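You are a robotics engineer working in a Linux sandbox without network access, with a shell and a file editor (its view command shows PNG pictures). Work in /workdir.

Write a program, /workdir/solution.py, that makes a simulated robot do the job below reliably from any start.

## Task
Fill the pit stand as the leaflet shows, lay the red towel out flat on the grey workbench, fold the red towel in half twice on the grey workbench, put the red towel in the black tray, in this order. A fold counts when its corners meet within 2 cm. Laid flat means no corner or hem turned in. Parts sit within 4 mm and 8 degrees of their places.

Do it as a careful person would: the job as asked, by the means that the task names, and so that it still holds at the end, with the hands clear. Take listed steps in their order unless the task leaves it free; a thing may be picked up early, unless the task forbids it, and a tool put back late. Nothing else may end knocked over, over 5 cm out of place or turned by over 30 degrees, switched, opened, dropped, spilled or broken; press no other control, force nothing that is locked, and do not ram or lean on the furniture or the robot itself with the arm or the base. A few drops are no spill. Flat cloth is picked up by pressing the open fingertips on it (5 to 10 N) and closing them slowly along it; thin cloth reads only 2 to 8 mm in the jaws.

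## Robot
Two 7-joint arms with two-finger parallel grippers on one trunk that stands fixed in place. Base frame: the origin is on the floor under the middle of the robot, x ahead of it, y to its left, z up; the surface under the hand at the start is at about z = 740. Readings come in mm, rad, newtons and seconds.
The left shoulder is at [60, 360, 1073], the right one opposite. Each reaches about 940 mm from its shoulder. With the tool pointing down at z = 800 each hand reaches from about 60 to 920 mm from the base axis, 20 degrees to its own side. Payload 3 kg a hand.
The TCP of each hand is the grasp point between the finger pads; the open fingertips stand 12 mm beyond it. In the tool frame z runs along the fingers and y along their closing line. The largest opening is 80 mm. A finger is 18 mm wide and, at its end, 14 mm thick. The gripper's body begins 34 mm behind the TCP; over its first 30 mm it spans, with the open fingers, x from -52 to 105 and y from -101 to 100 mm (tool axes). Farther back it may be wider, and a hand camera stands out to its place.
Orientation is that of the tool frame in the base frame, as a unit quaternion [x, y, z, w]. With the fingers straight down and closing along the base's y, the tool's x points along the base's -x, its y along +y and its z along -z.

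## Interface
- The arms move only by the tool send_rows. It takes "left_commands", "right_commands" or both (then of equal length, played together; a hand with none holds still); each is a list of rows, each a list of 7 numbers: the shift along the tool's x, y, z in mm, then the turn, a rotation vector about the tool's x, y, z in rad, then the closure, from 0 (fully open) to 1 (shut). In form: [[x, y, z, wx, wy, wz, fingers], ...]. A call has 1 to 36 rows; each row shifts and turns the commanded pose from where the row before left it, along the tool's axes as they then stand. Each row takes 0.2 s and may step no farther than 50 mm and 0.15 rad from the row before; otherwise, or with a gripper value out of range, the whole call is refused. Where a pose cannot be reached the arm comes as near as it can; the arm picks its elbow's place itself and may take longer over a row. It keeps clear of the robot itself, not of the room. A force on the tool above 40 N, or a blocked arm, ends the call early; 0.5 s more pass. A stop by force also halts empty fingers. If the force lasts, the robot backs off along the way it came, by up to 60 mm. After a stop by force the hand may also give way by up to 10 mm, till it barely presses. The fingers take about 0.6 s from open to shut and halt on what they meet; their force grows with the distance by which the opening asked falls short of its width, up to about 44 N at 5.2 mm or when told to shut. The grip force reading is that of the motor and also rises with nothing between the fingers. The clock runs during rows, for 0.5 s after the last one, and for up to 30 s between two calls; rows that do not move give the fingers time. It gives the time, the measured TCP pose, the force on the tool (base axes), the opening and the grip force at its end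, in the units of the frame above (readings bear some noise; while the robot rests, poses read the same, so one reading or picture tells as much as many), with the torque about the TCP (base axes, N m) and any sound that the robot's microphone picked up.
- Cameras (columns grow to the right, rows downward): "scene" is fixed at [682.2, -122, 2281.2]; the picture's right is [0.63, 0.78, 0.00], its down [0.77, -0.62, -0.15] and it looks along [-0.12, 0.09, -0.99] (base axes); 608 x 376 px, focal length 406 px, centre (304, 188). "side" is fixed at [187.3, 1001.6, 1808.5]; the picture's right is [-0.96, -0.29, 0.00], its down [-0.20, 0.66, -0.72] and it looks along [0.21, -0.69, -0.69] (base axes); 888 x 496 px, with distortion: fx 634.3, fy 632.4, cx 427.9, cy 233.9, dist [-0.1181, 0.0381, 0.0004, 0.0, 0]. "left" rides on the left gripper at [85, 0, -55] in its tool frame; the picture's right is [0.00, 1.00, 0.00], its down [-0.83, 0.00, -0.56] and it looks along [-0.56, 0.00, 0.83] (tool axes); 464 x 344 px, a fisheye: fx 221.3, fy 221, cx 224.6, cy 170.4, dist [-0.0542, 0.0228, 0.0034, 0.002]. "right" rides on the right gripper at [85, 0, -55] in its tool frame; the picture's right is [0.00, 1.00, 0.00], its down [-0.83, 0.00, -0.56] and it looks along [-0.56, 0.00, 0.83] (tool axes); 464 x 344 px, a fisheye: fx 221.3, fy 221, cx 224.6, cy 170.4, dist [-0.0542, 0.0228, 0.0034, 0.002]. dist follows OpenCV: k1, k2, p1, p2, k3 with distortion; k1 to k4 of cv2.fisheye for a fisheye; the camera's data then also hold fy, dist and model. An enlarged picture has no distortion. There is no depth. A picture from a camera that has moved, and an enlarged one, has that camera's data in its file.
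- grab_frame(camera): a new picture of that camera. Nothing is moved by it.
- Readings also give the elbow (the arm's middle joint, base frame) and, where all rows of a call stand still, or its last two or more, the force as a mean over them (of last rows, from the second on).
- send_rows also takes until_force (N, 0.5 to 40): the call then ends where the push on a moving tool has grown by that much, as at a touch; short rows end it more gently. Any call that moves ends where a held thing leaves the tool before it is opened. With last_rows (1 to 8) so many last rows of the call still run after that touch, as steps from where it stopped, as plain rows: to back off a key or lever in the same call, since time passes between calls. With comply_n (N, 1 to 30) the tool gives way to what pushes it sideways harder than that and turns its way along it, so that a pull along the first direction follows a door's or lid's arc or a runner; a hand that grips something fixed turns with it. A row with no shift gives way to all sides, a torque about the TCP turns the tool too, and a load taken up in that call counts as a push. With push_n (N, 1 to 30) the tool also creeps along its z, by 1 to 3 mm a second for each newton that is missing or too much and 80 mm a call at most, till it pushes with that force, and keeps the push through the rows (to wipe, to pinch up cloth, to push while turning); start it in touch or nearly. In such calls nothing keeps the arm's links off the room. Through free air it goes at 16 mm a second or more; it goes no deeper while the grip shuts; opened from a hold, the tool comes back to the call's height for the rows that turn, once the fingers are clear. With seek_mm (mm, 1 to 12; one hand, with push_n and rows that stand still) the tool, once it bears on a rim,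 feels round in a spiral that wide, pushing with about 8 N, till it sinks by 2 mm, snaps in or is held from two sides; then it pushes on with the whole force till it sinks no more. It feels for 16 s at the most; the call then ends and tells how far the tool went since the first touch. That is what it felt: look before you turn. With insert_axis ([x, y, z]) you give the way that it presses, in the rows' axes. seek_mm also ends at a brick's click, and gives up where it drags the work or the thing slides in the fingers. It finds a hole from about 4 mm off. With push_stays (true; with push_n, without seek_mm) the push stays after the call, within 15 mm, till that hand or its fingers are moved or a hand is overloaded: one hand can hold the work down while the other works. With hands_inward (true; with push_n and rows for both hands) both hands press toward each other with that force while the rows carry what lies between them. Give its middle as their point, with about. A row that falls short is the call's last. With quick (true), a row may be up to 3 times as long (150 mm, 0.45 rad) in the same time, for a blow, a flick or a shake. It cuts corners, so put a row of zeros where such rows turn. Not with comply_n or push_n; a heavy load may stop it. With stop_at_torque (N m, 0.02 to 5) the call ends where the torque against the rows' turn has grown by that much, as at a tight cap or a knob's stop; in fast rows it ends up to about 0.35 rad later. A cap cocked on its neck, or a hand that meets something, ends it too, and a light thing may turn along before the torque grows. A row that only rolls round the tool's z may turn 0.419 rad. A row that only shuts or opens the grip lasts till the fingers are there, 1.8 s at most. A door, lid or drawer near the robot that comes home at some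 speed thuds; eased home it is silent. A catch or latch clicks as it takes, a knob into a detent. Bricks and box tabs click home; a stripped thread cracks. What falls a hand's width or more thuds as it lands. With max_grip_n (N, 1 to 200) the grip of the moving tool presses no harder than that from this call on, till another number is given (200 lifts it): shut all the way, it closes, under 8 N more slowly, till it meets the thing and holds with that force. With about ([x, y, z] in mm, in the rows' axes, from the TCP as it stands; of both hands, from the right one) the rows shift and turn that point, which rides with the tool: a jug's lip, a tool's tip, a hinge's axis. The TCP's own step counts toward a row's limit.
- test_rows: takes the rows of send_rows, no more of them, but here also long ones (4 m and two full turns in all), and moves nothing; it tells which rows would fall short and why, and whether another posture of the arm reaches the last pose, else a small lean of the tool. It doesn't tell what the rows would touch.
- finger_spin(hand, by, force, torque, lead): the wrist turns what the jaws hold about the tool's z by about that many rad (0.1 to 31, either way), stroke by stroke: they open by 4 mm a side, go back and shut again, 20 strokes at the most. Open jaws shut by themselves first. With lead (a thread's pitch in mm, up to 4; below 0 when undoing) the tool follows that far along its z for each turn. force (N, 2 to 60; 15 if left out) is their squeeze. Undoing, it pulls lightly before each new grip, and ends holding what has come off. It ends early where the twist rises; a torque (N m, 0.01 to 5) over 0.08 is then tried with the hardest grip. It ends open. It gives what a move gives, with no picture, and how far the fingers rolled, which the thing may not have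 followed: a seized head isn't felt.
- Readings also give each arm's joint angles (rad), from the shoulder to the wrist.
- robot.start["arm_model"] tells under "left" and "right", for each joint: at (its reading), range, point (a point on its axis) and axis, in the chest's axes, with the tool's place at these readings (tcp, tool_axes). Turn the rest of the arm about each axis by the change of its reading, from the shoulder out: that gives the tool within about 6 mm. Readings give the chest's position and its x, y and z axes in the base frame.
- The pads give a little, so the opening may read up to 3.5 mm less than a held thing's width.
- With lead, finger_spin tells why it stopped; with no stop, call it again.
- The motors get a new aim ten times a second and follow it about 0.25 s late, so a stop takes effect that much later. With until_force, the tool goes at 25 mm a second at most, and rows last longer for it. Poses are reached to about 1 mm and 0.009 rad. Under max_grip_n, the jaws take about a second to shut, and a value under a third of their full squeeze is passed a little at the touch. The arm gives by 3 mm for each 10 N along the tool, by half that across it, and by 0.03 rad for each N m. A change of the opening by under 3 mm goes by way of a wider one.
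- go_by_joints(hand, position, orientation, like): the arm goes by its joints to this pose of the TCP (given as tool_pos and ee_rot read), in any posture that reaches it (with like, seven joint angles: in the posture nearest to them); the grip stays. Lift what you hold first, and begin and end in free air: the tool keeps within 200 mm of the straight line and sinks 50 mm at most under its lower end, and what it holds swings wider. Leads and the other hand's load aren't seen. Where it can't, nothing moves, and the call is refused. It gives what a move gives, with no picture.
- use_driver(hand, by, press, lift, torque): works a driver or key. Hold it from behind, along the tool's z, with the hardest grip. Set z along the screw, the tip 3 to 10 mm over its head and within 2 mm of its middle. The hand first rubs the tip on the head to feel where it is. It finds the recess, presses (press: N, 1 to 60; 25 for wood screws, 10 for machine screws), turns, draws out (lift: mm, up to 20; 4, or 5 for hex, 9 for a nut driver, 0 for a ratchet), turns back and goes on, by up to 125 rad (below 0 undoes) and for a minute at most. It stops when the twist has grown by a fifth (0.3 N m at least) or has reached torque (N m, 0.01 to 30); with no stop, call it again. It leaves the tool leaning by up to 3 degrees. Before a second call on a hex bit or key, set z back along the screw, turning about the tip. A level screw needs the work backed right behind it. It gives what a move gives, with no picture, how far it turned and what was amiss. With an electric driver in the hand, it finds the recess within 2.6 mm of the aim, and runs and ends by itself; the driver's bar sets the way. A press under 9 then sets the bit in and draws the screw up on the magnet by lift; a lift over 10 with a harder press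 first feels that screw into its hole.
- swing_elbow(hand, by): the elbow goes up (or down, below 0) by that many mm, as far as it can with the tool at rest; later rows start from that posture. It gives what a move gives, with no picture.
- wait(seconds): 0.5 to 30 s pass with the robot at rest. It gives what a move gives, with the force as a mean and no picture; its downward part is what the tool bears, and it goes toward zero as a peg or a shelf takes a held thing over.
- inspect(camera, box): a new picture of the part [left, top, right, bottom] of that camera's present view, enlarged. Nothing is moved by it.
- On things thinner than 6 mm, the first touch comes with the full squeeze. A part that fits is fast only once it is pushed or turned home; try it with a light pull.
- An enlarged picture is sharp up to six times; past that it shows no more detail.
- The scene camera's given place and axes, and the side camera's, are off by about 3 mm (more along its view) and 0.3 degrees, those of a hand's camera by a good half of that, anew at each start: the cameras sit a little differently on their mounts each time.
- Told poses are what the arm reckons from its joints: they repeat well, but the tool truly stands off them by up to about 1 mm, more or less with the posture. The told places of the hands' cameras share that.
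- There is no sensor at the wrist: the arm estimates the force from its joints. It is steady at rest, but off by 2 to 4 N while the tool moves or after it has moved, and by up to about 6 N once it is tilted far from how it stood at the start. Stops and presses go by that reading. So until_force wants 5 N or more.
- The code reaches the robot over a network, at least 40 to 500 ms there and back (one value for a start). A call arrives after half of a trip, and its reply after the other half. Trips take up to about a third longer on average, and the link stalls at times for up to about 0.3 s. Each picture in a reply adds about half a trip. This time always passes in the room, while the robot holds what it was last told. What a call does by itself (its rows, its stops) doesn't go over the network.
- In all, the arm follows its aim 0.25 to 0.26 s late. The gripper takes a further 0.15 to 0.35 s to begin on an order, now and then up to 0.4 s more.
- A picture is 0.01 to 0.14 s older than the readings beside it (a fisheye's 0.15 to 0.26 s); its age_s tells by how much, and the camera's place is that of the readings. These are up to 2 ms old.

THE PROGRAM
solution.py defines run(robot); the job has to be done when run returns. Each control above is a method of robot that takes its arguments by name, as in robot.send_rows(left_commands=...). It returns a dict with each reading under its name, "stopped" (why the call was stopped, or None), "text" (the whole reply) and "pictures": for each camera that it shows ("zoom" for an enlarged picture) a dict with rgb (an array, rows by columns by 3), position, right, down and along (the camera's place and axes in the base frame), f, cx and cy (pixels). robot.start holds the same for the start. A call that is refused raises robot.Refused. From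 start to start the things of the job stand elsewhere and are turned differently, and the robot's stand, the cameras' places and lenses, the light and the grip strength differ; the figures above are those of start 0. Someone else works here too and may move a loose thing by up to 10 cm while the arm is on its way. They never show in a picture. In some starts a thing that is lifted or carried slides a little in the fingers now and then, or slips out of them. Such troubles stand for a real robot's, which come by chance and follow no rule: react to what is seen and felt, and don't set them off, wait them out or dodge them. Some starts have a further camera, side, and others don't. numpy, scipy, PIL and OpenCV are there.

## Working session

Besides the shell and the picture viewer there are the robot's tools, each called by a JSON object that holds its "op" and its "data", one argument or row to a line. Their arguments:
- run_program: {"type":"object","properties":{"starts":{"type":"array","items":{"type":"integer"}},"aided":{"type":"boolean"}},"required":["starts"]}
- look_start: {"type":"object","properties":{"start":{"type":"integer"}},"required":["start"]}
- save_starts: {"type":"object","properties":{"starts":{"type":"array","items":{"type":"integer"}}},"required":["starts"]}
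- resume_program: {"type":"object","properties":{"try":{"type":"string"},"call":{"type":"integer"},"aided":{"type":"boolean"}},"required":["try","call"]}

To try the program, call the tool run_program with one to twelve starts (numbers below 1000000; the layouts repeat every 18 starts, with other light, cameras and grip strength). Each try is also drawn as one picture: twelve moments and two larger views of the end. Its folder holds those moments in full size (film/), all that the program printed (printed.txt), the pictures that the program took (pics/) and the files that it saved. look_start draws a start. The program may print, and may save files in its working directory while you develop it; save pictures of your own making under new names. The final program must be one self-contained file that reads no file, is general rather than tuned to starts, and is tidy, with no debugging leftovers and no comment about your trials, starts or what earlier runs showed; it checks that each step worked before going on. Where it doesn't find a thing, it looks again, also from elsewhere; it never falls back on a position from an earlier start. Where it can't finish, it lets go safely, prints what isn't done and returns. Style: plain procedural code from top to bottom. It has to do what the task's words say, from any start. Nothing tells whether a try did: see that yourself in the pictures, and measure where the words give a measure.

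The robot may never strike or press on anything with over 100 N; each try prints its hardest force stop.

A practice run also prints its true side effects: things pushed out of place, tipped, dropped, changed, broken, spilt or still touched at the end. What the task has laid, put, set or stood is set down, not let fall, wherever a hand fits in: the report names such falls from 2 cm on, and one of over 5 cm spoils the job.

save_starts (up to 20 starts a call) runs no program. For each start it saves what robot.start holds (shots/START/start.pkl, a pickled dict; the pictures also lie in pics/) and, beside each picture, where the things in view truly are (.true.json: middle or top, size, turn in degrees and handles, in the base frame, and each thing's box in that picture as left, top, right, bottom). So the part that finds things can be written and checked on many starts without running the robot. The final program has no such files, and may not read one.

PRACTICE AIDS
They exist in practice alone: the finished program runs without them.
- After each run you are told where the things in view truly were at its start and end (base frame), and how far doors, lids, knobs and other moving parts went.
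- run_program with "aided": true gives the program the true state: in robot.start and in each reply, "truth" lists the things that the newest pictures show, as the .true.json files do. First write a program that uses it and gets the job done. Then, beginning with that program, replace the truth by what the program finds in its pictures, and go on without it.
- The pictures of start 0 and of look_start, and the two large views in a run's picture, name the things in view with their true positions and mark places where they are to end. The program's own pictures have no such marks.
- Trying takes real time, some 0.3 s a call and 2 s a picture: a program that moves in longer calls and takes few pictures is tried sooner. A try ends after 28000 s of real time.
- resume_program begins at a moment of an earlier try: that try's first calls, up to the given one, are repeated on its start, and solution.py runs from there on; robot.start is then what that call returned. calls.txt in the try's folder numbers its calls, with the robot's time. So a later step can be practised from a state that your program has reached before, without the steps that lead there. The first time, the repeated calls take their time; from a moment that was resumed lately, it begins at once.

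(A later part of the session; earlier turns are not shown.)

```bash
cd /workdir && grep -n -E "transfer|TOWEL|folded size|GAPS|pile|stopped|trouble|tray slid" runs/039_start143/log.txt | cut -c1-250 | awk '$2>1150 || $1 ~ /:1[2-9][0-9][0-9]\./ || $1 ~ /:[23][0-9][0-9][0-9]\./' | grep -E -A5 "transfer" | head -120
```

```text
470:1243.7 #746 transfer right (-90, 0) 7.534984981916613 [112.8 -40.   42.5] -95.00000000017747
475:1277.7 #759 tray slid [111.8 -39.6  42.6] asked [112.8 -40.   42.5]
478:1282.8 #770 TOWEL seen 0.27 top 770.0 [[636, -25, 766], [645, -21, 755], [642, -22, 749], [638, -19, 745]] [ 3.  5.  6.  7.  7. 10.]
481:1282.8 #770 folded size [-147.3    1. ] short 8
482:1282.8 #770 folded size [2.4 1. ] short 8
483:1282.8 #770 GAPS [9.2 6.4] folds 2 tray False attempt 2
484:1282.8 #770 transfer right (-90, 0) 4.587645492570787 [111.8 -39.6  42.6] -94.01858468478268
490:1310.4 #776 TOWEL held 0.25 top 772.0 [[631, -35, 766], [640, -31, 755], [636, -31, 749], [633, -29, 745]] [ 4.  4.  6.  6.  7. 10.]
498:1353.8 #807 TOWEL seen 0.27 top 773.0 [[527, -316, 768], [540, -312, 760], [536, -313, 754], [530, -308, 750]] [ 4.  8.  9.  9. 11. 14.]
501:1353.8 #807 folded size [-137.9   14.9] short 55
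502:1353.8 #807 folded size [11.8 14.9] short 55
511:1393.8 #830 TOWEL seen 0.52 top 778.0 [[346, -83, 744], [653, -136, 751], [689, -291, 743], [546, -139, 743]] [107. 159. 208. 209. 312. 401.]
--
608:1628.6 #970 transfer right (-90, 0) 7.496535122578559 [109.2 -16.5  42.2] -95.0000000001772
613:1662.5 #983 tray slid [108.6 -15.4  42.6] asked [109.2 -16.5  42.2]
616:1667.2 #994 TOWEL seen 0.27 top 771.0 [[623, 8, 764], [640, 10, 754], [634, 8, 749], [634, 7, 743]] [ 1.  6.  7. 11. 11. 17.]
619:1667.2 #994 folded size [-145.7    4.2] short 9
620:1667.2 #994 folded size [4.6 4.2] short 9
621:1667.2 #994 GAPS [16.   9.6] folds 2 tray False attempt 3
622:1667.2 #994 transfer right (-90, 0) 4.434687875004382 [108.6 -15.4  42.6] -94.31700467198706
628:1692.5 #1000 TOWEL held 0.25 top 772.0 [[617, 3, 763], [637, 6, 754], [631, 4, 749], [631, 3, 743]] [ 1.  6.  7. 14. 14. 20.]
636:1724.5 #1031 TOWEL seen 0.27 top 772.0 [[520, -285, 768], [536, -278, 769], [533, -276, 755], [531, -272, 750]] [ 4.  4.  8. 16. 17. 17.]
639:1724.5 #1031 folded size [-146.3   10.9] short 65
640:1724.5 #1031 folded size [ 4.  10.9] short 65
649:1754.5 #1060 TOWEL seen 0.27 top 772.0 [[520, -285, 768], [536, -278, 769], [533, -276, 755], [531, -272, 750]] [ 4.  4.  8. 16. 17. 17.]
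--
786:2123.8 #1278 transfer right (-90, 8) 8.459332105950708 [115.8 -30.4  42.8] -95.0000000001778
791:2159.4 #1291 tray slid [117.7 -29.8  42.8] asked [115.8 -30.4  42.8]
794:2164.5 #1302 TOWEL seen 0.26 top 776.0 [[623, 2, 757], [618, -3, 762], [623, 5, 743], [623, 7, 752]] [ 2.  3.  5.  7.  9. 11.]
797:2164.5 #1302 folded size [-152.9   -0.1] short 6
798:2164.5 #1302 folded size [-2.9 -0.1] short 6
799:2164.5 #1302 GAPS [10.4 12.5] folds 2 tray False attempt 4
800:2164.5 #1302 transfer right (-90, 8) 5.596825639793875 [117.7 -29.8  42.8] -94.40915632205666
806:2192.6 #1308 TOWEL held 0.26 top 777.0 [[621, 0, 757], [613, -4, 762], [622, 4, 743], [622, 6, 753]] [ 2.  4.  6.  9. 12. 13.]
814:2228.4 #1340 TOWEL seen 0.28 top 774.0 [[535, -294, 759], [525, -297, 766], [526, -276, 747], [530, -279, 761]] [ 5. 10. 16. 19. 20. 21.]
817:2228.4 #1340 folded size [-149.7   26. ] short 26
818:2228.4 #1340 folded size [ 0.3 26. ] short 26
820:2241.1 #1345 TOWEL top_3 0.28 top 774.0 [[535, -294, 759], [525, -297, 766], [526, -276, 747], [530, -279, 761]] [ 5. 10. 16. 19. 20. 21.]
--
998:2777.1 #1646 transfer right (90, 0) 8.281456822118008 [116.3 -12.8  42.6] -95.00000000017766
1003:2811.8 #1659 tray slid [114.4 -12.3  43. ] asked [116.3 -12.8  42.6]
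1006:2816.6 #1670 TOWEL seen 0.27 top 772.0 [[638, 14, 748], [640, 11, 743], [622, 17, 760], [644, 17, 754]] [ 4.  7.  7. 16. 19. 22.]
1009:2816.6 #1670 folded size [-144.9    7.7] short 9
1010:2816.6 #1670 folded size [4.4 7.7] short 9
1011:2816.6 #1670 GAPS [19.7 15.4] folds 2 tray False attempt 5
1012:2816.6 #1670 transfer right (-90, 0) 4.4216691554050644 [114.4 -12.3  43. ] -94.39533382898881
1018:2845.3 #1676 TOWEL held 0.26 top 774.0 [[635, 10, 748], [637, 6, 743], [616, 12, 761], [640, 12, 754]] [ 4.  5.  7. 19. 22. 24.]
1023:2866.1 #1684 TOWEL seen 0.26 top 774.0 [[547, -280, 763], [546, -278, 758], [529, -285, 768], [551, -279, 774]] [ 2.  4.  5. 18. 19. 23.]
1026:2866.1 #1684 folded size [-139.9    3.9] short 9
1027:2866.1 #1684 folded size [9.4 3.9] short 9
1029:2870.1 #1687 TOWEL top_3 0.26 top 774.0 [[547, -280, 763], [546, -278, 758], [529, -285, 768], [551, -279, 774]] [ 2.  4.  5. 18. 19. 23.]
--
1181:3363.6 #2005 transfer right (-90, 0) 8.942846922969792 [113.1 -25.4  42.5] -95.0000000001775
1186:3399.7 #2018 tray slid [112.4 -24.3  42.9] asked [113.1 -25.4  42.5]
1189:3404.4 #2029 TOWEL seen 0.27 top 774.0 [[653, -7, 760], [640, -4, 754], [646, -6, 743], [635, -6, 771]] [ 5.  6.  7. 11. 13. 18.]
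1192:3404.4 #2029 folded size [-161.7    3. ] short 9
1193:3404.4 #2029 folded size [-0.3  3. ] short 9
1194:3404.4 #2029 GAPS [17.4 21.7] folds 2 tray False attempt 6
1195:3404.4 #2029 transfer right (-90, 0) 6.932450896113513 [112.4 -24.3  42.9] -94.40285179946808
1201:3435.3 #2035 TOWEL held 0.25 top 774.0 [[649, -22, 760], [638, -16, 755], [643, -17, 743], [628, -21, 772]] [ 5.  8. 11. 13. 16. 21.]
1209:3471.9 #2066 TOWEL seen 0.28 top 775.0 [[538, -294, 763], [520, -279, 765], [517, -273, 747], [517, -300, 775]] [ 7. 21. 22. 23. 27. 30.]
1212:3471.9 #2066 folded size [-155.6   22.1] short 58
1213:3471.9 #2066 folded size [ 5.8 22.1] short 58
1249:    stopped = call('send_rows', **{h + '_commands': r[begin:begin + 36] for h, r in rows.items()},
```

```bash
cd /workdir && grep -h -E "transfer" runs/039_start1*/log.txt | cut -c1-200; for r in runs/039_start1*; do echo $r; grep -E "transfer|TOWEL held|folded size|TOWEL seen" $r/log.txt | grep -A4 transfer | tail -n 6 | cut -c1-220; done
```

```text
 995.1 #581 transfer right (-90, 0) 7.367398063449546 [ 94.6 -72.5  34.1] -95.00000000016917
1033.8 #602 transfer right (-90, 0) 3.9211428234881343 [ 97.4 -71.9  33.5] -95.31337082534549
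1533.2 #884 transfer right (-90, 0) 8.08364631032545 [117.5  26.6  41. ] -95.00000000017602
1575.2 #905 transfer right (-90, 0) 5.181768328469453 [121.3  28.3  41. ] -94.99816153499879
1338.7 #752 transfer right (-90, 0) 9.32704339670211 [75.  -7.1 46.8] -85.00000000018184
1372.6 #773 transfer right (-90, 0) 6.395881977487271 [74.5 -6.3 46.7] -85.04965287593187
1006.2 #578 transfer right (-90, 0) 7.113169771967779 [115.2 -65.7 -36.7] -85.00000000018836
1049.0 #603 transfer right (-90, 0) 4.051991822488771 [119.6 -65.8 -36.8] -85.37091721030372
 969.5 #515 transfer right (-90, 0) 7.53017997700574 [113.3  19.   40.4] -95.00000000017548
1013.6 #539 transfer right (-90, 0) 4.521728738718764 [115.   21.3  40.8] -94.87616358521522
1243.7 #746 transfer right (-90, 0) 7.534984981916613 [112.8 -40.   42.5] -95.00000000017747
1282.8 #770 transfer right (-90, 0) 4.587645492570787 [111.8 -39.6  42.6] -94.01858468478268
1628.6 #970 transfer right (-90, 0) 7.496535122578559 [109.2 -16.5  42.2] -95.0000000001772
1667.2 #994 transfer right (-90, 0) 4.434687875004382 [108.6 -15.4  42.6] -94.31700467198706
2123.8 #1278 transfer right (-90, 8) 8.459332105950708 [115.8 -30.4  42.8] -95.0000000001778
2164.5 #1302 transfer right (-90, 8) 5.596825639793875 [117.7 -29.8  42.8] -94.40915632205666
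2777.1 #1646 transfer right (90, 0) 8.281456822118008 [116.3 -12.8  42.6] -95.00000000017766
2816.6 #1670 transfer right (-90, 0) 4.4216691554050644 [114.4 -12.3  43. ] -94.39533382898881
3363.6 #2005 transfer right (-90, 0) 8.942846922969792 [113.1 -25.4  42.5] -95.0000000001775
3404.4 #2029 transfer right (-90, 0) 6.932450896113513 [112.4 -24.3  42.9] -94.40285179946808
 778.3 #497 transfer right (-90, 0) 7.407603643679268 [88.3  0.  39.7] -95.00000000017471
 817.8 #524 transfer right (-90, 0) 4.01270023379904 [91.8  0.4 40. ] -94.61402353626025
 784.6 #482 transfer right (-90, 0) 7.396271356270789 [83.2 89.  34.9] -95.0000000001699
 823.7 #503 transfer right (-90, 0) 4.411457920783204 [83.4 91.5 35.2] -94.59945373661375
 961.9 #551 transfer right (-90, 0) 7.358646849542036 [94.7 45.6 39.3] -95.0000000001744
1003.2 #572 transfer right (-90, 0) 4.396990995831758 [96.  48.8 39.3] -95.14375959010273
1146.0 #713 transfer right (-90, 0) 7.940945273855899 [33.9 49.1 32.4] -105.00000000016738
1182.9 #737 transfer right (-90, 0) 4.909310610591194 [35.6 51.9 32.7] -104.75766637108063
1061.0 #518 transfer right (-90, 0) 7.66129219496609 [ 77.6 -35.9  30.1] -95.0000000001651
1111.8 #539 transfer right (-90, 0) 4.605474271619208 [ 78.  -36.6  29.8] -94.81030959659823
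runs/039_start138
1033.8 #602 folded size [-4.9  5.7] short 7
1033.8 #602 transfer right (-90, 0) 3.9211428234881343 [ 97.4 -71.9  33.5] -95.31337082534549
1061.8 #608 TOWEL held 0.24 top 775.0 [[708, 69, 743], [705, 73, 748], [706, 67, 755], [702, 76, 762]] [ 3.  4.  5.  6.  9. 10.]
1092.1 #616 TOWEL seen 0.27 top 776.0 [[615, -227, 747], [615, -228, 753], [617, -234, 759], [606, -229, 767]] [ 1.  6.  7.  9.  9. 12.]
1092.1 #616 folded size [-150.6   13.7] short 8
1092.1 #616 folded size [-0.3 13.7] short 8
runs/039_start139
1575.2 #905 folded size [2.6 2. ] short 8
1575.2 #905 transfer right (-90, 0) 5.181768328469453 [121.3  28.3  41. ] -94.99816153499879
1602.0 #911 TOWEL held 0.25 top 779.0 [[642, 8, 743], [626, 12, 768], [641, 12, 762], [641, 13, 752]] [ 1.  4.  5. 15. 15. 16.]
1618.5 #919 TOWEL seen 0.26 top 775.0 [[530, -258, 748], [522, -268, 771], [539, -264, 762], [530, -260, 756]] [ 2. 10. 11. 11. 13. 17.]
1618.5 #919 folded size [-153.5    8.4] short 9
1618.5 #919 folded size [6.3 8.4] short 9
runs/039_start140
1372.6 #773 folded size [10.6 -0.4] short 7
1372.6 #773 transfer right (-90, 0) 6.395881977487271 [74.5 -6.3 46.7] -85.04965287593187
1400.2 #780 TOWEL held 0.25 top 778.0 [[591, 61, 743], [595, 62, 749], [601, 60, 755], [587, 58, 767]] [ 4.  5.  6.  9. 10. 14.]
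1417.6 #788 TOWEL seen 0.27 top 777.0 [[467, -185, 747], [472, -183, 753], [480, -183, 759], [467, -193, 770]] [ 5.  8.  8. 11. 13. 16.]
1417.6 #788 folded size [-138.3    4.1] short 11
1417.6 #788 folded size [10.   4.1] short 11
runs/039_start141
1049.0 #603 folded size [5.7 0.6] short 13
1049.0 #603 transfer right (-90, 0) 4.051991822488771 [119.6 -65.8 -36.8] -85.37091721030372
1077.1 #609 TOWEL held 0.26 top 772.0 [[577, 6, 743], [580, 7, 749], [583, 7, 754], [574, 2, 764]] [ 3.  3.  5.  6.  8. 10.]
1102.3 #617 TOWEL seen 0.27 top 773.0 [[506, -295, 747], [511, -293, 752], [526, -299, 759], [515, -305, 768]] [ 5. 13. 13. 13. 16. 20.]
1102.3 #617 folded size [-127.9   -1.8] short 15
1102.3 #617 folded size [21.2 -1.8] short 15
runs/039_start142
1013.6 #539 folded size [4.5 2.5] short 11
1013.6 #539 transfer right (-90, 0) 4.521728738718764 [115.   21.3  40.8] -94.87616358521522
1049.3 #545 TOWEL held 0.25 top 775.0 [[688, 24, 743], [691, 30, 747], [700, 31, 752], [686, 31, 765]] [ 5.  7.  7.  9. 14. 14.]
1072.6 #553 TOWEL seen 0.27 top 774.0 [[578, -244, 747], [580, -243, 753], [586, -238, 757], [570, -242, 767]] [ 2.  8.  8. 10. 10. 16.]
1072.6 #553 folded size [-134.9    6.2] short 10
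1072.6 #553 folded size [13.4  6.2] short 10
runs/039_start143
3404.4 #2029 folded size [-0.3  3. ] short 9
3404.4 #2029 transfer right (-90, 0) 6.932450896113513 [112.4 -24.3  42.9] -94.40285179946808
3435.3 #2035 TOWEL held 0.25 top 774.0 [[649, -22, 760], [638, -16, 755], [643, -17, 743], [628, -21, 772]] [ 5.  8. 11. 13. 16. 21.]
3471.9 #2066 TOWEL seen 0.28 top 775.0 [[538, -294, 763], [520, -279, 765], [517, -273, 747], [517, -300, 775]] [ 7. 21. 22. 23. 27. 30.]
3471.9 #2066 folded size [-155.6   22.1] short 58
3471.9 #2066 folded size [ 5.8 22.1] short 58
runs/039_start144
 817.8 #524 folded size [-0.4  6.9] short 10
 817.8 #524 transfer right (-90, 0) 4.01270023379904 [91.8  0.4 40. ] -94.61402353626025
 847.2 #530 TOWEL held 0.25 top 782.0 [[648, 41, 743], [647, 34, 749], [646, 33, 755], [644, 34, 762]] [1. 2. 3. 7. 8. 8.]
 872.0 #538 TOWEL seen 0.28 top 782.0 [[553, -239, 748], [559, -250, 754], [565, -259, 759], [557, -253, 766]] [ 4. 10. 11. 13. 15. 23.]
 872.0 #538 folded size [-140.    16.7] short 14
 872.0 #538 folded size [ 8.5 16.7] short 14
runs/039_start145
 823.7 #503 folded size [-4.5  7.2] short 7
 823.7 #503 transfer right (-90, 0) 4.411457920783204 [83.4 91.5 35.2] -94.59945373661375
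 851.6 #509 TOWEL held 0.24 top 778.0 [[706, 26, 743], [705, 23, 749], [704, 25, 754], [702, 25, 763]] [2. 2. 2. 3. 4. 4.]
 866.5 #517 TOWEL seen 0.26 top 779.0 [[595, -240, 748], [601, -248, 753], [596, -254, 759], [592, -255, 767]] [ 4.  8. 10. 11. 14. 15.]
 866.5 #517 folded size [-149.    11.1] short 9
 866.5 #517 folded size [ 1.4 11.1] short 9
runs/039_start146
1003.2 #572 folded size [-5.9  5.8] short 9
1003.2 #572 transfer right (-90, 0) 4.396990995831758 [96.  48.8 39.3] -95.14375959010273
1034.5 #578 TOWEL held 0.24 top 779.0 [[698, 97, 743], [698, 93, 749], [691, 92, 755], [694, 92, 767]] [3. 4. 4. 6. 7. 9.]
1060.3 #586 TOWEL seen 0.27 top 779.0 [[580, -183, 747], [586, -189, 753], [583, -199, 759], [585, -192, 767]] [ 3.  7.  8. 10. 10. 16.]
1060.3 #586 folded size [-146.1   12.3] short 12
1060.3 #586 folded size [ 3.7 12.3] short 12
runs/039_start147
runs/039_start148
1182.9 #737 folded size [1.3 2.7] short 6
1182.9 #737 transfer right (-90, 0) 4.909310610591194 [35.6 51.9 32.7] -104.75766637108063
1207.8 #743 TOWEL held 0.24 top 773.0 [[654, 28, 756], [650, 32, 752], [647, 29, 743], [645, 27, 768]] [3. 4. 6. 7. 7. 9.]
1223.2 #751 TOWEL seen 0.27 top 777.0 [[507, -233, 759], [495, -227, 759], [491, -225, 747], [494, -238, 772]] [ 4. 11. 13. 13. 14. 18.]
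1223.2 #751 folded size [-149.8    8.3] short 10
1223.2 #751 folded size [7.4 8.3] short 10
runs/039_start149
1111.8 #539 folded size [4.9 5.2] short 10
1111.8 #539 transfer right (-90, 0) 4.605474271619208 [ 78.  -36.6  29.8] -94.81030959659823
1145.8 #545 TOWEL held 0.25 top 781.0 [[595, 82, 744], [599, 75, 749], [594, 83, 753], [596, 79, 762]] [1. 3. 4. 5. 8. 9.]
1164.3 #553 TOWEL seen 0.27 top 783.0 [[462, -201, 748], [474, -205, 753], [469, -205, 757], [466, -205, 766]] [ 3.  5.  6.  8.  8. 13.]
1164.3 #553 folded size [-143.7    7.2] short 10
1164.3 #553 folded size [5.3 7.2] short 10
```

```bash
cd /workdir && tmp/lg 039_start143 1310 1395 | cut -c1-200; tmp/lg 039_start143 2866 3000 | cut -c1-200 | head -60; cat tmp/tv.py; cat src/b_cam.py
```

```text
 1310.4 #776 pinched [('right', (-90, 0), (761.8), 12.2)]
 1310.4 #776 TOWEL held 0.25 top 772.0 [[631, -35, 766], [640, -31, 755], [636, -31, 749], [633, -29, 745]] [ 4. 4. 6. 6. 7. 10.]
173 1313.3 #778 tray share right 0.799233942154732 [-6.3 4.6 0. ]
173 1332.5 #781 STEP
177 1353.8 #807 TOWEL seen 0.27 top 773.0 [[527, -316, 768], [540, -312, 760], [536, -313, 754], [530, -308, 750]] [ 4. 8. 9. 9. 11. 14.]
177 1353.8 #807 size [161.5 174.2] short 55
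177 1353.8 #807 tray share left 0.47991303020663745 [-0.9 -8.2 0. ]
177 1353.8 #807 folded size [-137.9 14.9] short 55
177 1353.8 #807 folded size [11.8 14.9] short 55
177 1353.8 #807 drag ['right'] [-151.7 247.4 10. ]
178 1365.5 #812 corner right [-3 23 0] misfit 0.072
179 1367.3 #814 corner right [ 0 -1 0] misfit 0.068
179 1375.9 #815 pinched [('right', (90, 0), (769.8), 3.4)]
179 1389.7 #819 STEP
180 1393.8 #830 TOWEL seen 0.52 top 778.0 [[346, -83, 744], [653, -136, 751], [689, -291, 743], [546, -139, 743]] [107. 159. 208. 209. 312. 401.]
180 1393.8 #830 size [414.7 182.3] short 91
180 1393.8 #830 tray share scene 0.704608587624207 [ 6.5 -4.4 0. ]
338 2866.1 #1684 TOWEL seen 0.26 top 774.0 [[547, -280, 763], [546, -278, 758], [529, -285, 768], [551, -279, 774]] [ 2. 4. 5. 18. 19. 23.]
338 2866.1 #1684 size [158.6 164.4] short 9
338 2866.1 #1684 tray share right 0.5732578722383516 [ 0.4 -4.1 -0. ]
338 2866.1 #1684 folded size [-139.9 3.9] short 9
338 2866.1 #1684 folded size [9.4 3.9] short 9
339 2870.1 #1687 TOWEL top_3 0.26 top 774.0 [[547, -280, 763], [546, -278, 758], [529, -285, 768], [551, -279, 774]] [ 2. 4. 5. 18. 19. 23.]
339 2870.1 #1687 pile [[0, -7], [-6, 0], [-6, 0], [-22, -4]]
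339 2870.1 #1687 GAPS [22.3] folds 2 tray True attempt 5
340 2876.5 #1690 tray share right 0.8195545122806125 [-1.2 4.9 0. ]
341 2887.3 #1697 tray share right 0.8590989020125749 [ 2.1 -0. 0. ]
341 2887.3 #1697 tray slid [ 2.1 -0. 0.8] asked [0 0 0]
341 2887.3 #1697 STEP
347 2924.2 #1735 TROUBLE the towel is not seen
347 2924.2 #1735 STEP
352 2949.0 #1765 TOWEL seen 0.26 top 774.0 [[492, -323, 762], [493, -319, 757], [475, -315, 768], [496, -325, 774]] [ 4. 4. 7. 18. 19. 23.]
352 2949.0 #1765 size [ 50.1 186.7] short 17
352 2949.0 #1765 tray share left 0.415405290049864 [-0. -6.6 0. ]
352 2949.0 #1765 folded size [-248.3 26.3] short 17
352 2949.0 #1765 folded size [-99.1 26.3] short 17
352 2949.0 #1765 drag ['right'] [-82.2 241.2 10. ]
353 2961.9 #1769 corner right [-25 9 0] misfit 0.153
353 2961.9 #1769 TROUBLE the towel is no longer where it was
353 2963.7 #1770 STEP
358 2998.5 #1805 TROUBLE the towel is not seen
358 2998.5 #1805 STEP
# tv.py size cols run:n ...
exec(open('/workdir/tmp/lib.py').read())
W=int(sys.argv[1]); ims=[]
for a in sys.argv[3:]:
    if ':' in a: run,a=a.split(':'); run=os.path.basename(glob.glob('/workdir/runs/%s'%run.replace('_','_start'))[0])
    v=V(run,int(a)); im=bgr(v)
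    if 'along' not in v:
        m=patches(coloured(balanced(v),'towel')>.5)[0]; c=(m.min(0)+m.max(0))/2; w=int(np.ptp(m,axis=0).max()+50); im=cv2.getRectSubPix(im,(w,w),tuple(map(float,c)))
    k=W/max(im.shape[:2]); im=cv2.resize(im,None,fx=k,fy=k,interpolation=cv2.INTER_AREA); im=cv2.convertScaleAbs(im,alpha=1.35); cv2.putText(im,run.split('start')[1]+':'+a,(3,14),0,.5,(0,255,255),1); ims.append(im)
show(ims,int(sys.argv[2]))
# ---------------------------------------------------------------- cameras

def camera_pose(picture):
    return frame(picture['position'], picture['down'], picture['along'])


def read_cameras():
    pictures = S['robot'].start['pictures']
    S['cameras'] = {name: dict(p, pose=camera_pose(p)) for name, p in pictures.items()}
    S['fixed'] = [name for name in ('scene', 'side') if name in pictures]
    S['mount'] = {h: inverse(pose_of(h)) @ S['cameras'][h]['pose'] for h in HANDS}
    S['drift'] = {name: np.zeros(3) for name in pictures}


def project(view, points):
    local = (np.asarray(points, float) - view['pose'][:3, 3]) @ view['pose'][:3, :3]
    if view.get('model') == 'fisheye':
        off_axis = length(local[..., :2]) + 1e-9
        angle = np.arctan2(off_axis, local[..., 2])
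        scale = angle * np.polyval([*view['dist'][::-1], 1], angle ** 2) / off_axis
    else:
        scale = 1 / np.maximum(local[..., 2], 1.0)
        if view.get('model') == 'radial':
            scale = scale * np.polyval([*view['dist'][1::-1], 1], (length(local[..., :2]) * scale) ** 2)
    return local[..., :2] * scale[..., None] * (view['f'], view.get('fy', view['f'])) + (view['cx'], view['cy']) - 0.5


def rays(view, pixels):
    flat = (np.asarray(pixels, float) + 0.5 - (view['cx'], view['cy'])) / view['f']
    return unit(flat @ view['pose'][:3, :2].T + view['pose'][:3, 2])


def on_level(view, pixels, z):
    """Where the pixels of an enlarged picture lie on the level plane at height z."""
    ray, eye = rays(view, pixels), place_of(view['pose'])
    return eye + ray * (z - eye[2]) / np.minimum(ray[..., 2:], -1e-3)


def present_view(camera):
    told = pose_of(camera) @ S['mount'][camera] if camera in HANDS else S['cameras'][camera]['pose']
    return dict(S['cameras'][camera], pose=told @ shift(S['drift'][camera]))


def box_about(camera, points):
    """The box of the camera's present view that holds the points."""
    whole = present_view(camera)
    pixels, size = project(whole, points), np.array(whole['rgb'].shape[1::-1])
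    low = np.clip(pixels.min(0), 0, size - 24)
    return low, np.clip(pixels.max(0), low + 24, size)


def enlarge(camera, low, high):
    view = call('inspect', camera=camera, box=[int(v) for v in (*low, *high)])['pictures']['zoom']
    return dict(view, camera=camera, pose=camera_pose(view) @ shift(S['drift'][camera]))


def look(camera, points):
    """An enlarged picture that shows the points."""
    return enlarge(camera, *box_about(camera, points))


def chart(camera, low, high, zoom=3.0):
    """Enlarged pictures, joined into a view straight down, 1 mm a pixel on the bench."""
    eye = place_of(present_view(camera)['pose'])
    view = {'camera': camera, 'pose': frame(eye, [-1, 0, 0], -UP), 'f': eye[2] - BENCH_Z,
            'cx': high[1] - eye[1], 'cy': high[0] - eye[0]}
    view['rgb'] = np.zeros((high[0] - low[0], high[1] - low[1], 3), np.uint8)
    bench = on_level(view, all_pixels(view['rgb']), BENCH_Z)
    first, last = box_about(camera, bench[::20, ::20].reshape(-1, 3))
    tile = np.array(S['cameras'][camera]['rgb'].shape[1::-1]) / zoom
    counts = np.ceil((last - first) / tile / 0.93).astype(int)
    for corner in itertools.product(*map(np.linspace, first, np.maximum(last - tile, 0), counts)):
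        part = enlarge(camera, corner, np.minimum(corner + tile, tile * zoom))
        source = project(part, bench)
        shown = in_picture(part, source) & (carry(inverse(part['pose']), bench)[..., 2] > 50)
        view['rgb'][shown] = sample(part['rgb'], source)[shown]
    return view


def all_pixels(image):
    return np.dstack(np.meshgrid(*map(np.arange, image.shape[1::-1])))


def in_picture(view, pixels, border=2):
    return ((pixels >= border) & (pixels <= np.array(view['rgb'].shape[1::-1]) - 1 - border)).all(-1)


def sample(image, pixels):
    """The image's values at pixels of any shape, between the pixel centres too."""
    grid = np.asarray(pixels, np.float32).reshape(len(pixels), -1, 2)
    values = cv2.remap(image, grid, None, cv2.INTER_LINEAR, borderMode=cv2.BORDER_REPLICATE)
    return values.reshape(np.shape(pixels)[:-1] + image.shape[2:])
```

```bash
cd /workdir && python3 tmp/tv.py 480 3 039_143:174 175 177 338 342 352; cat tmp/lib.py; grep -n -A22 "^def balanced" src/c_fit.py; grep -n -B1 -A14 "^COLOURS\|^HUES" src/*.py | head -50
```

```text
import pickle,time,json,sys,glob,os
sys.path.insert(0,'/workdir/tmp')
from truth import truth
def load(*parts):
    for p in parts: exec(compile(open(f'/workdir/src/{p}.py').read(),p,'exec'),globals())
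load('a_core','b_cam')
np.set_printoptions(precision=2,suppress=True,linewidth=200)
def V(run,n): return pickle.load(open(f'/workdir/runs/{run}/v{n:03d}.pkl','rb'))
def rect(v,pose,xr,yr,res):
    xs=np.arange(xr[0],xr[1],res)+res/2; ys=np.arange(yr[1],yr[0],-res)-res/2
    g=np.stack(list(np.meshgrid(xs,ys))+[np.zeros((len(ys),len(xs)))],-1)
    return sample(v['rgb'],project(v,carry(pose,g)))[:,:,::-1].copy()
def grid(im,xr,yr,res,step=10):
    for x in range(int(np.ceil(xr[0]/step))*step,int(xr[1])+1,step):
        c=int((x-xr[0])/res); cv2.line(im,(c,0),(c,6),(0,255,255),1); cv2.putText(im,str(x),(c-8,18),0,.33,(0,255,255),1)
        for y in range(int(np.ceil(yr[0]/step))*step,int(yr[1])+1,step): cv2.circle(im,(c,int((yr[1]-y)/res)),1,(0,255,255),-1)
    for y in range(int(np.ceil(yr[0]/step))*step,int(yr[1])+1,step):
        r=int((yr[1]-y)/res); cv2.putText(im,str(y),(0,r+4),0,.33,(0,255,255),1)
    return im
def show(ims,cols=3,name='a'):
    h=max(i.shape[0] for i in ims); w=max(i.shape[1] for i in ims); R=np.zeros((h*((len(ims)+cols-1)//cols),w*min(cols,len(ims)),3),np.uint8)
    for k,i in enumerate(ims):
        if i.ndim==2: i=np.dstack([i]*3)
        R[k//cols*h:k//cols*h+i.shape[0],k%cols*w:k%cols*w+i.shape[1]]=i
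    cv2.imwrite(f'/workdir/tmp/{name}.png',R)
load('c_fit')
RUNS=['014_start18']+[os.path.basename(r) for r in sorted(glob.glob('/workdir/runs/015*'))]
class Rb: Refused=KeyError
def begin(run):
    r=Rb(); r.start=pickle.load(open(f'/workdir/runs/{run}/start.pkl','rb')); prepare(r); read_cameras(); return truth(int(run.split('start')[1])%18)
def draw(im,v,shape,pose,col=(0,255,255),k=1):
    for u in project(v,outline(v,shape,pose)[0]): cv2.circle(im,tuple((((u+.5)*k-.5)*16).astype(int)),6,col,-1,cv2.LINE_AA,4)
    return im
def bgr(v,k=1): return cv2.resize(v['rgb'][:,:,::-1],None,fx=k,fy=k,interpolation=cv2.INTER_AREA if k<1 else cv2.INTER_CUBIC)
os.system('rm -f /workdir/tmp/a.png')
load('d_scene')

def whole(r):
    a,b=V(r,1),V(r,9); v=dict(a); v['rgb']=np.hstack([a['rgb'][:,:720],b['rgb'][50:,250:]]); return v

def true_scene(s):
    r=Rb(); r.start=pickle.load(open(f'/workdir/shots/{s}/start.pkl','rb')); prepare(r); read_cameras(); T=truth(s); list_parts()
    b=np.array([t for t in T if t['name']=='grey workbench'][0]['top'])
    note('bench','bench',shift(b)); note('board','board',shift(b+[-140,250,0])@turn(UP,90))
    lf=[t for t in T if 'leaflet' in t['name']] or [{'centre':b+[160,160,0],'yaw':-90}]
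    note('leaflet','leaflet',shift(at_height(lf[0]['centre'],740))@turn(UP,lf[0]['yaw'])@shift(0,-96.5,0))
    t=[t for t in T if t['name']=='pit stand'][0]; note('stand','stand',shift(at_height(t['centre'],740))@turn(UP,t['yaw']))
    t=[t for t in T if t['name']=='towel tray'][0]; note('tray','tray',shift(at_height(t['top'],740))@turn(UP,t['yaw']))
    left=list(T)
    for p in S['parts']:
        t=[t for t in left if p['kind'] in t['name'] and (p['colour'] in t['name'] or p['kind']=='battery')][0]; left.remove(t)
        R=turn(UP,t['yaw'])
        if t['tilt']>45: R=R@(turn([1,0,0],-90) if t['centre'][2]>750 else turn([0,1,0],90))
        note(p['name'],p['kind'],shift(t['centre'])@R@shift(-middle_of(SHAPES[p['kind']])))
    return T
def put_arm(hand,q):
    P=tool_poses(hand,np.array([q]))[0]; S['now'].update({hand+'_joint angles':list(q),hand+'_tool_pos':P[:3,3],hand+'_ee_rot':Rotation.from_matrix(P[:3,:3]).as_quat()})
def fake_park(hand):
    place = shoulder(hand) + {'left': (130, 330, -60), 'right': (330, 20, -40)}[hand]
    put_arm(hand,ways_to_do(hand,[{'poses':[pointing_down(place,heading(place-shoulder(hand))+180)],'cost':0}],80)[0]['joints'][0])
load('e_stand'); log=lambda *a:None
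def cal_from_start():
    global look
    old=look; look=lambda h,p: dict(present_view(h),camera=h)
    for h in HANDS: calibrate(h)
    look=old
def VC(run,n):
    v=V(run,n); S['now'].update(v['now']); return dict(v,pose=camera_pose(v)@shift(S['drift'][v['camera']])) if 'along' in v else v
def fake_look(h,pts):
    w=present_view(h); eye=place_of(w['pose']); v=dict(camera=h,pose=frame(eye,w['pose'][:3,1],np.mean(pts,0)-eye),f=300.,cx=232.,cy=232.)
    v['rgb']=sample(w['rgb'],project(w,eye+100*rays(v,np.dstack(np.meshgrid(np.arange(464),np.arange(464)))))); return v
def cal_from_start():
    global look
    old=look; look=fake_look
    for h in HANDS: calibrate(h)
    look=old
def VV(run,n):
    v=V(run,n); S['now'].update(v['now']); return v
def true_stand(v):
    t=[t for t in v['truth'] if t['name']=='pit stand'][0]; return shift(at_height(t['centre'],740))@turn(UP,t['yaw'])
17:def balanced(view):
18-    """The picture with the bench's grey as 1."""
19-    grey = greyish(view['rgb'])
20-    if len(grey) < view['rgb'].size / 200:
21-        grey = greyish(S['cameras'][view['camera']]['rgb'])
22-    return (view['rgb'] / np.median(grey, 0)).astype(np.float32)
23-
24-
25-def coloured(image, colour):
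26-    """How surely, from 0 to 1, each pixel of a balanced picture has the colour."""
27-    hue, saturation, value = cv2.split(cv2.cvtColor(image, cv2.COLOR_RGB2HSV))
28-    middle, tolerance, dullest, fullest, darkest, brightest = COLOURS[colour]
29-    margins = [(tolerance - np.abs(wrap(hue - middle))) / 5, (saturation - dullest) / .15,
30-               (fullest - saturation) / .15, (value - darkest) / .2, (brightest - value) / .45]
31-    return (np.clip(np.min(margins, 0) + 0.5, 0, 1) * (value > 0)).astype(np.float32)
32-
33-
34-def patches(mask):
35-    """The pixels of each connected patch of the mask, the largest first."""
36-    labels, _ = ndimage.label(ndimage.binary_opening(mask))
37-    found = [np.argwhere(labels[box] == k + 1)[:, ::-1] + (box[1].start, box[0].start)
38-             for k, box in enumerate(ndimage.find_objects(labels))]
39-    return sorted(found, key=len, reverse=True)
src/c_fit.py-3-# Hue, its tolerance, least and most saturation, least and most brightness against the bench's.
src/c_fit.py:4:COLOURS = {
src/c_fit.py-5-    'red': (2, 11, .45, 2, .2, 9), 'orange': (24, 9, .6, 2, .3, 9), 'wood': (33, 7, .28, .62, .5, 9),
src/c_fit.py-6-    'yellow': (47, 8, .55, 2, .3, 9), 'green': (139, 20, .33, 2, .2, 9), 'teal': (180, 16, .5, 2, .2, 9),
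src/c_fit.py-7-    'blue': (222, 18, .5, 2, .05, 9), 'purple': (282, 24, .35, 2, .2, 9), 'pink': (334, 15, .33, 2, .4, 9),
src/c_fit.py-8-    'black': (0, 999, -1, .4, -1, .7), 'silver': (0, 999, -1, .25, .85, 9), 'pale': (0, 999, -1, .28, .6, 9),
src/c_fit.py-9-    'towel': (0, 15, .28, 2, 0, 9)}
src/c_fit.py-10-
src/c_fit.py-11-
src/c_fit.py-12-def greyish(rgb):
src/c_fit.py-13-    pixels = rgb[::4, ::4].reshape(-1, 3).astype(float)
src/c_fit.py-14-    return pixels[(pixels.min(1) > 0.75 * pixels.max(1)) & (pixels.min(1) > 50)]
src/c_fit.py-15-
src/c_fit.py-16-
src/c_fit.py-17-def balanced(view):
src/c_fit.py-18-    """The picture with the bench's grey as 1."""
```

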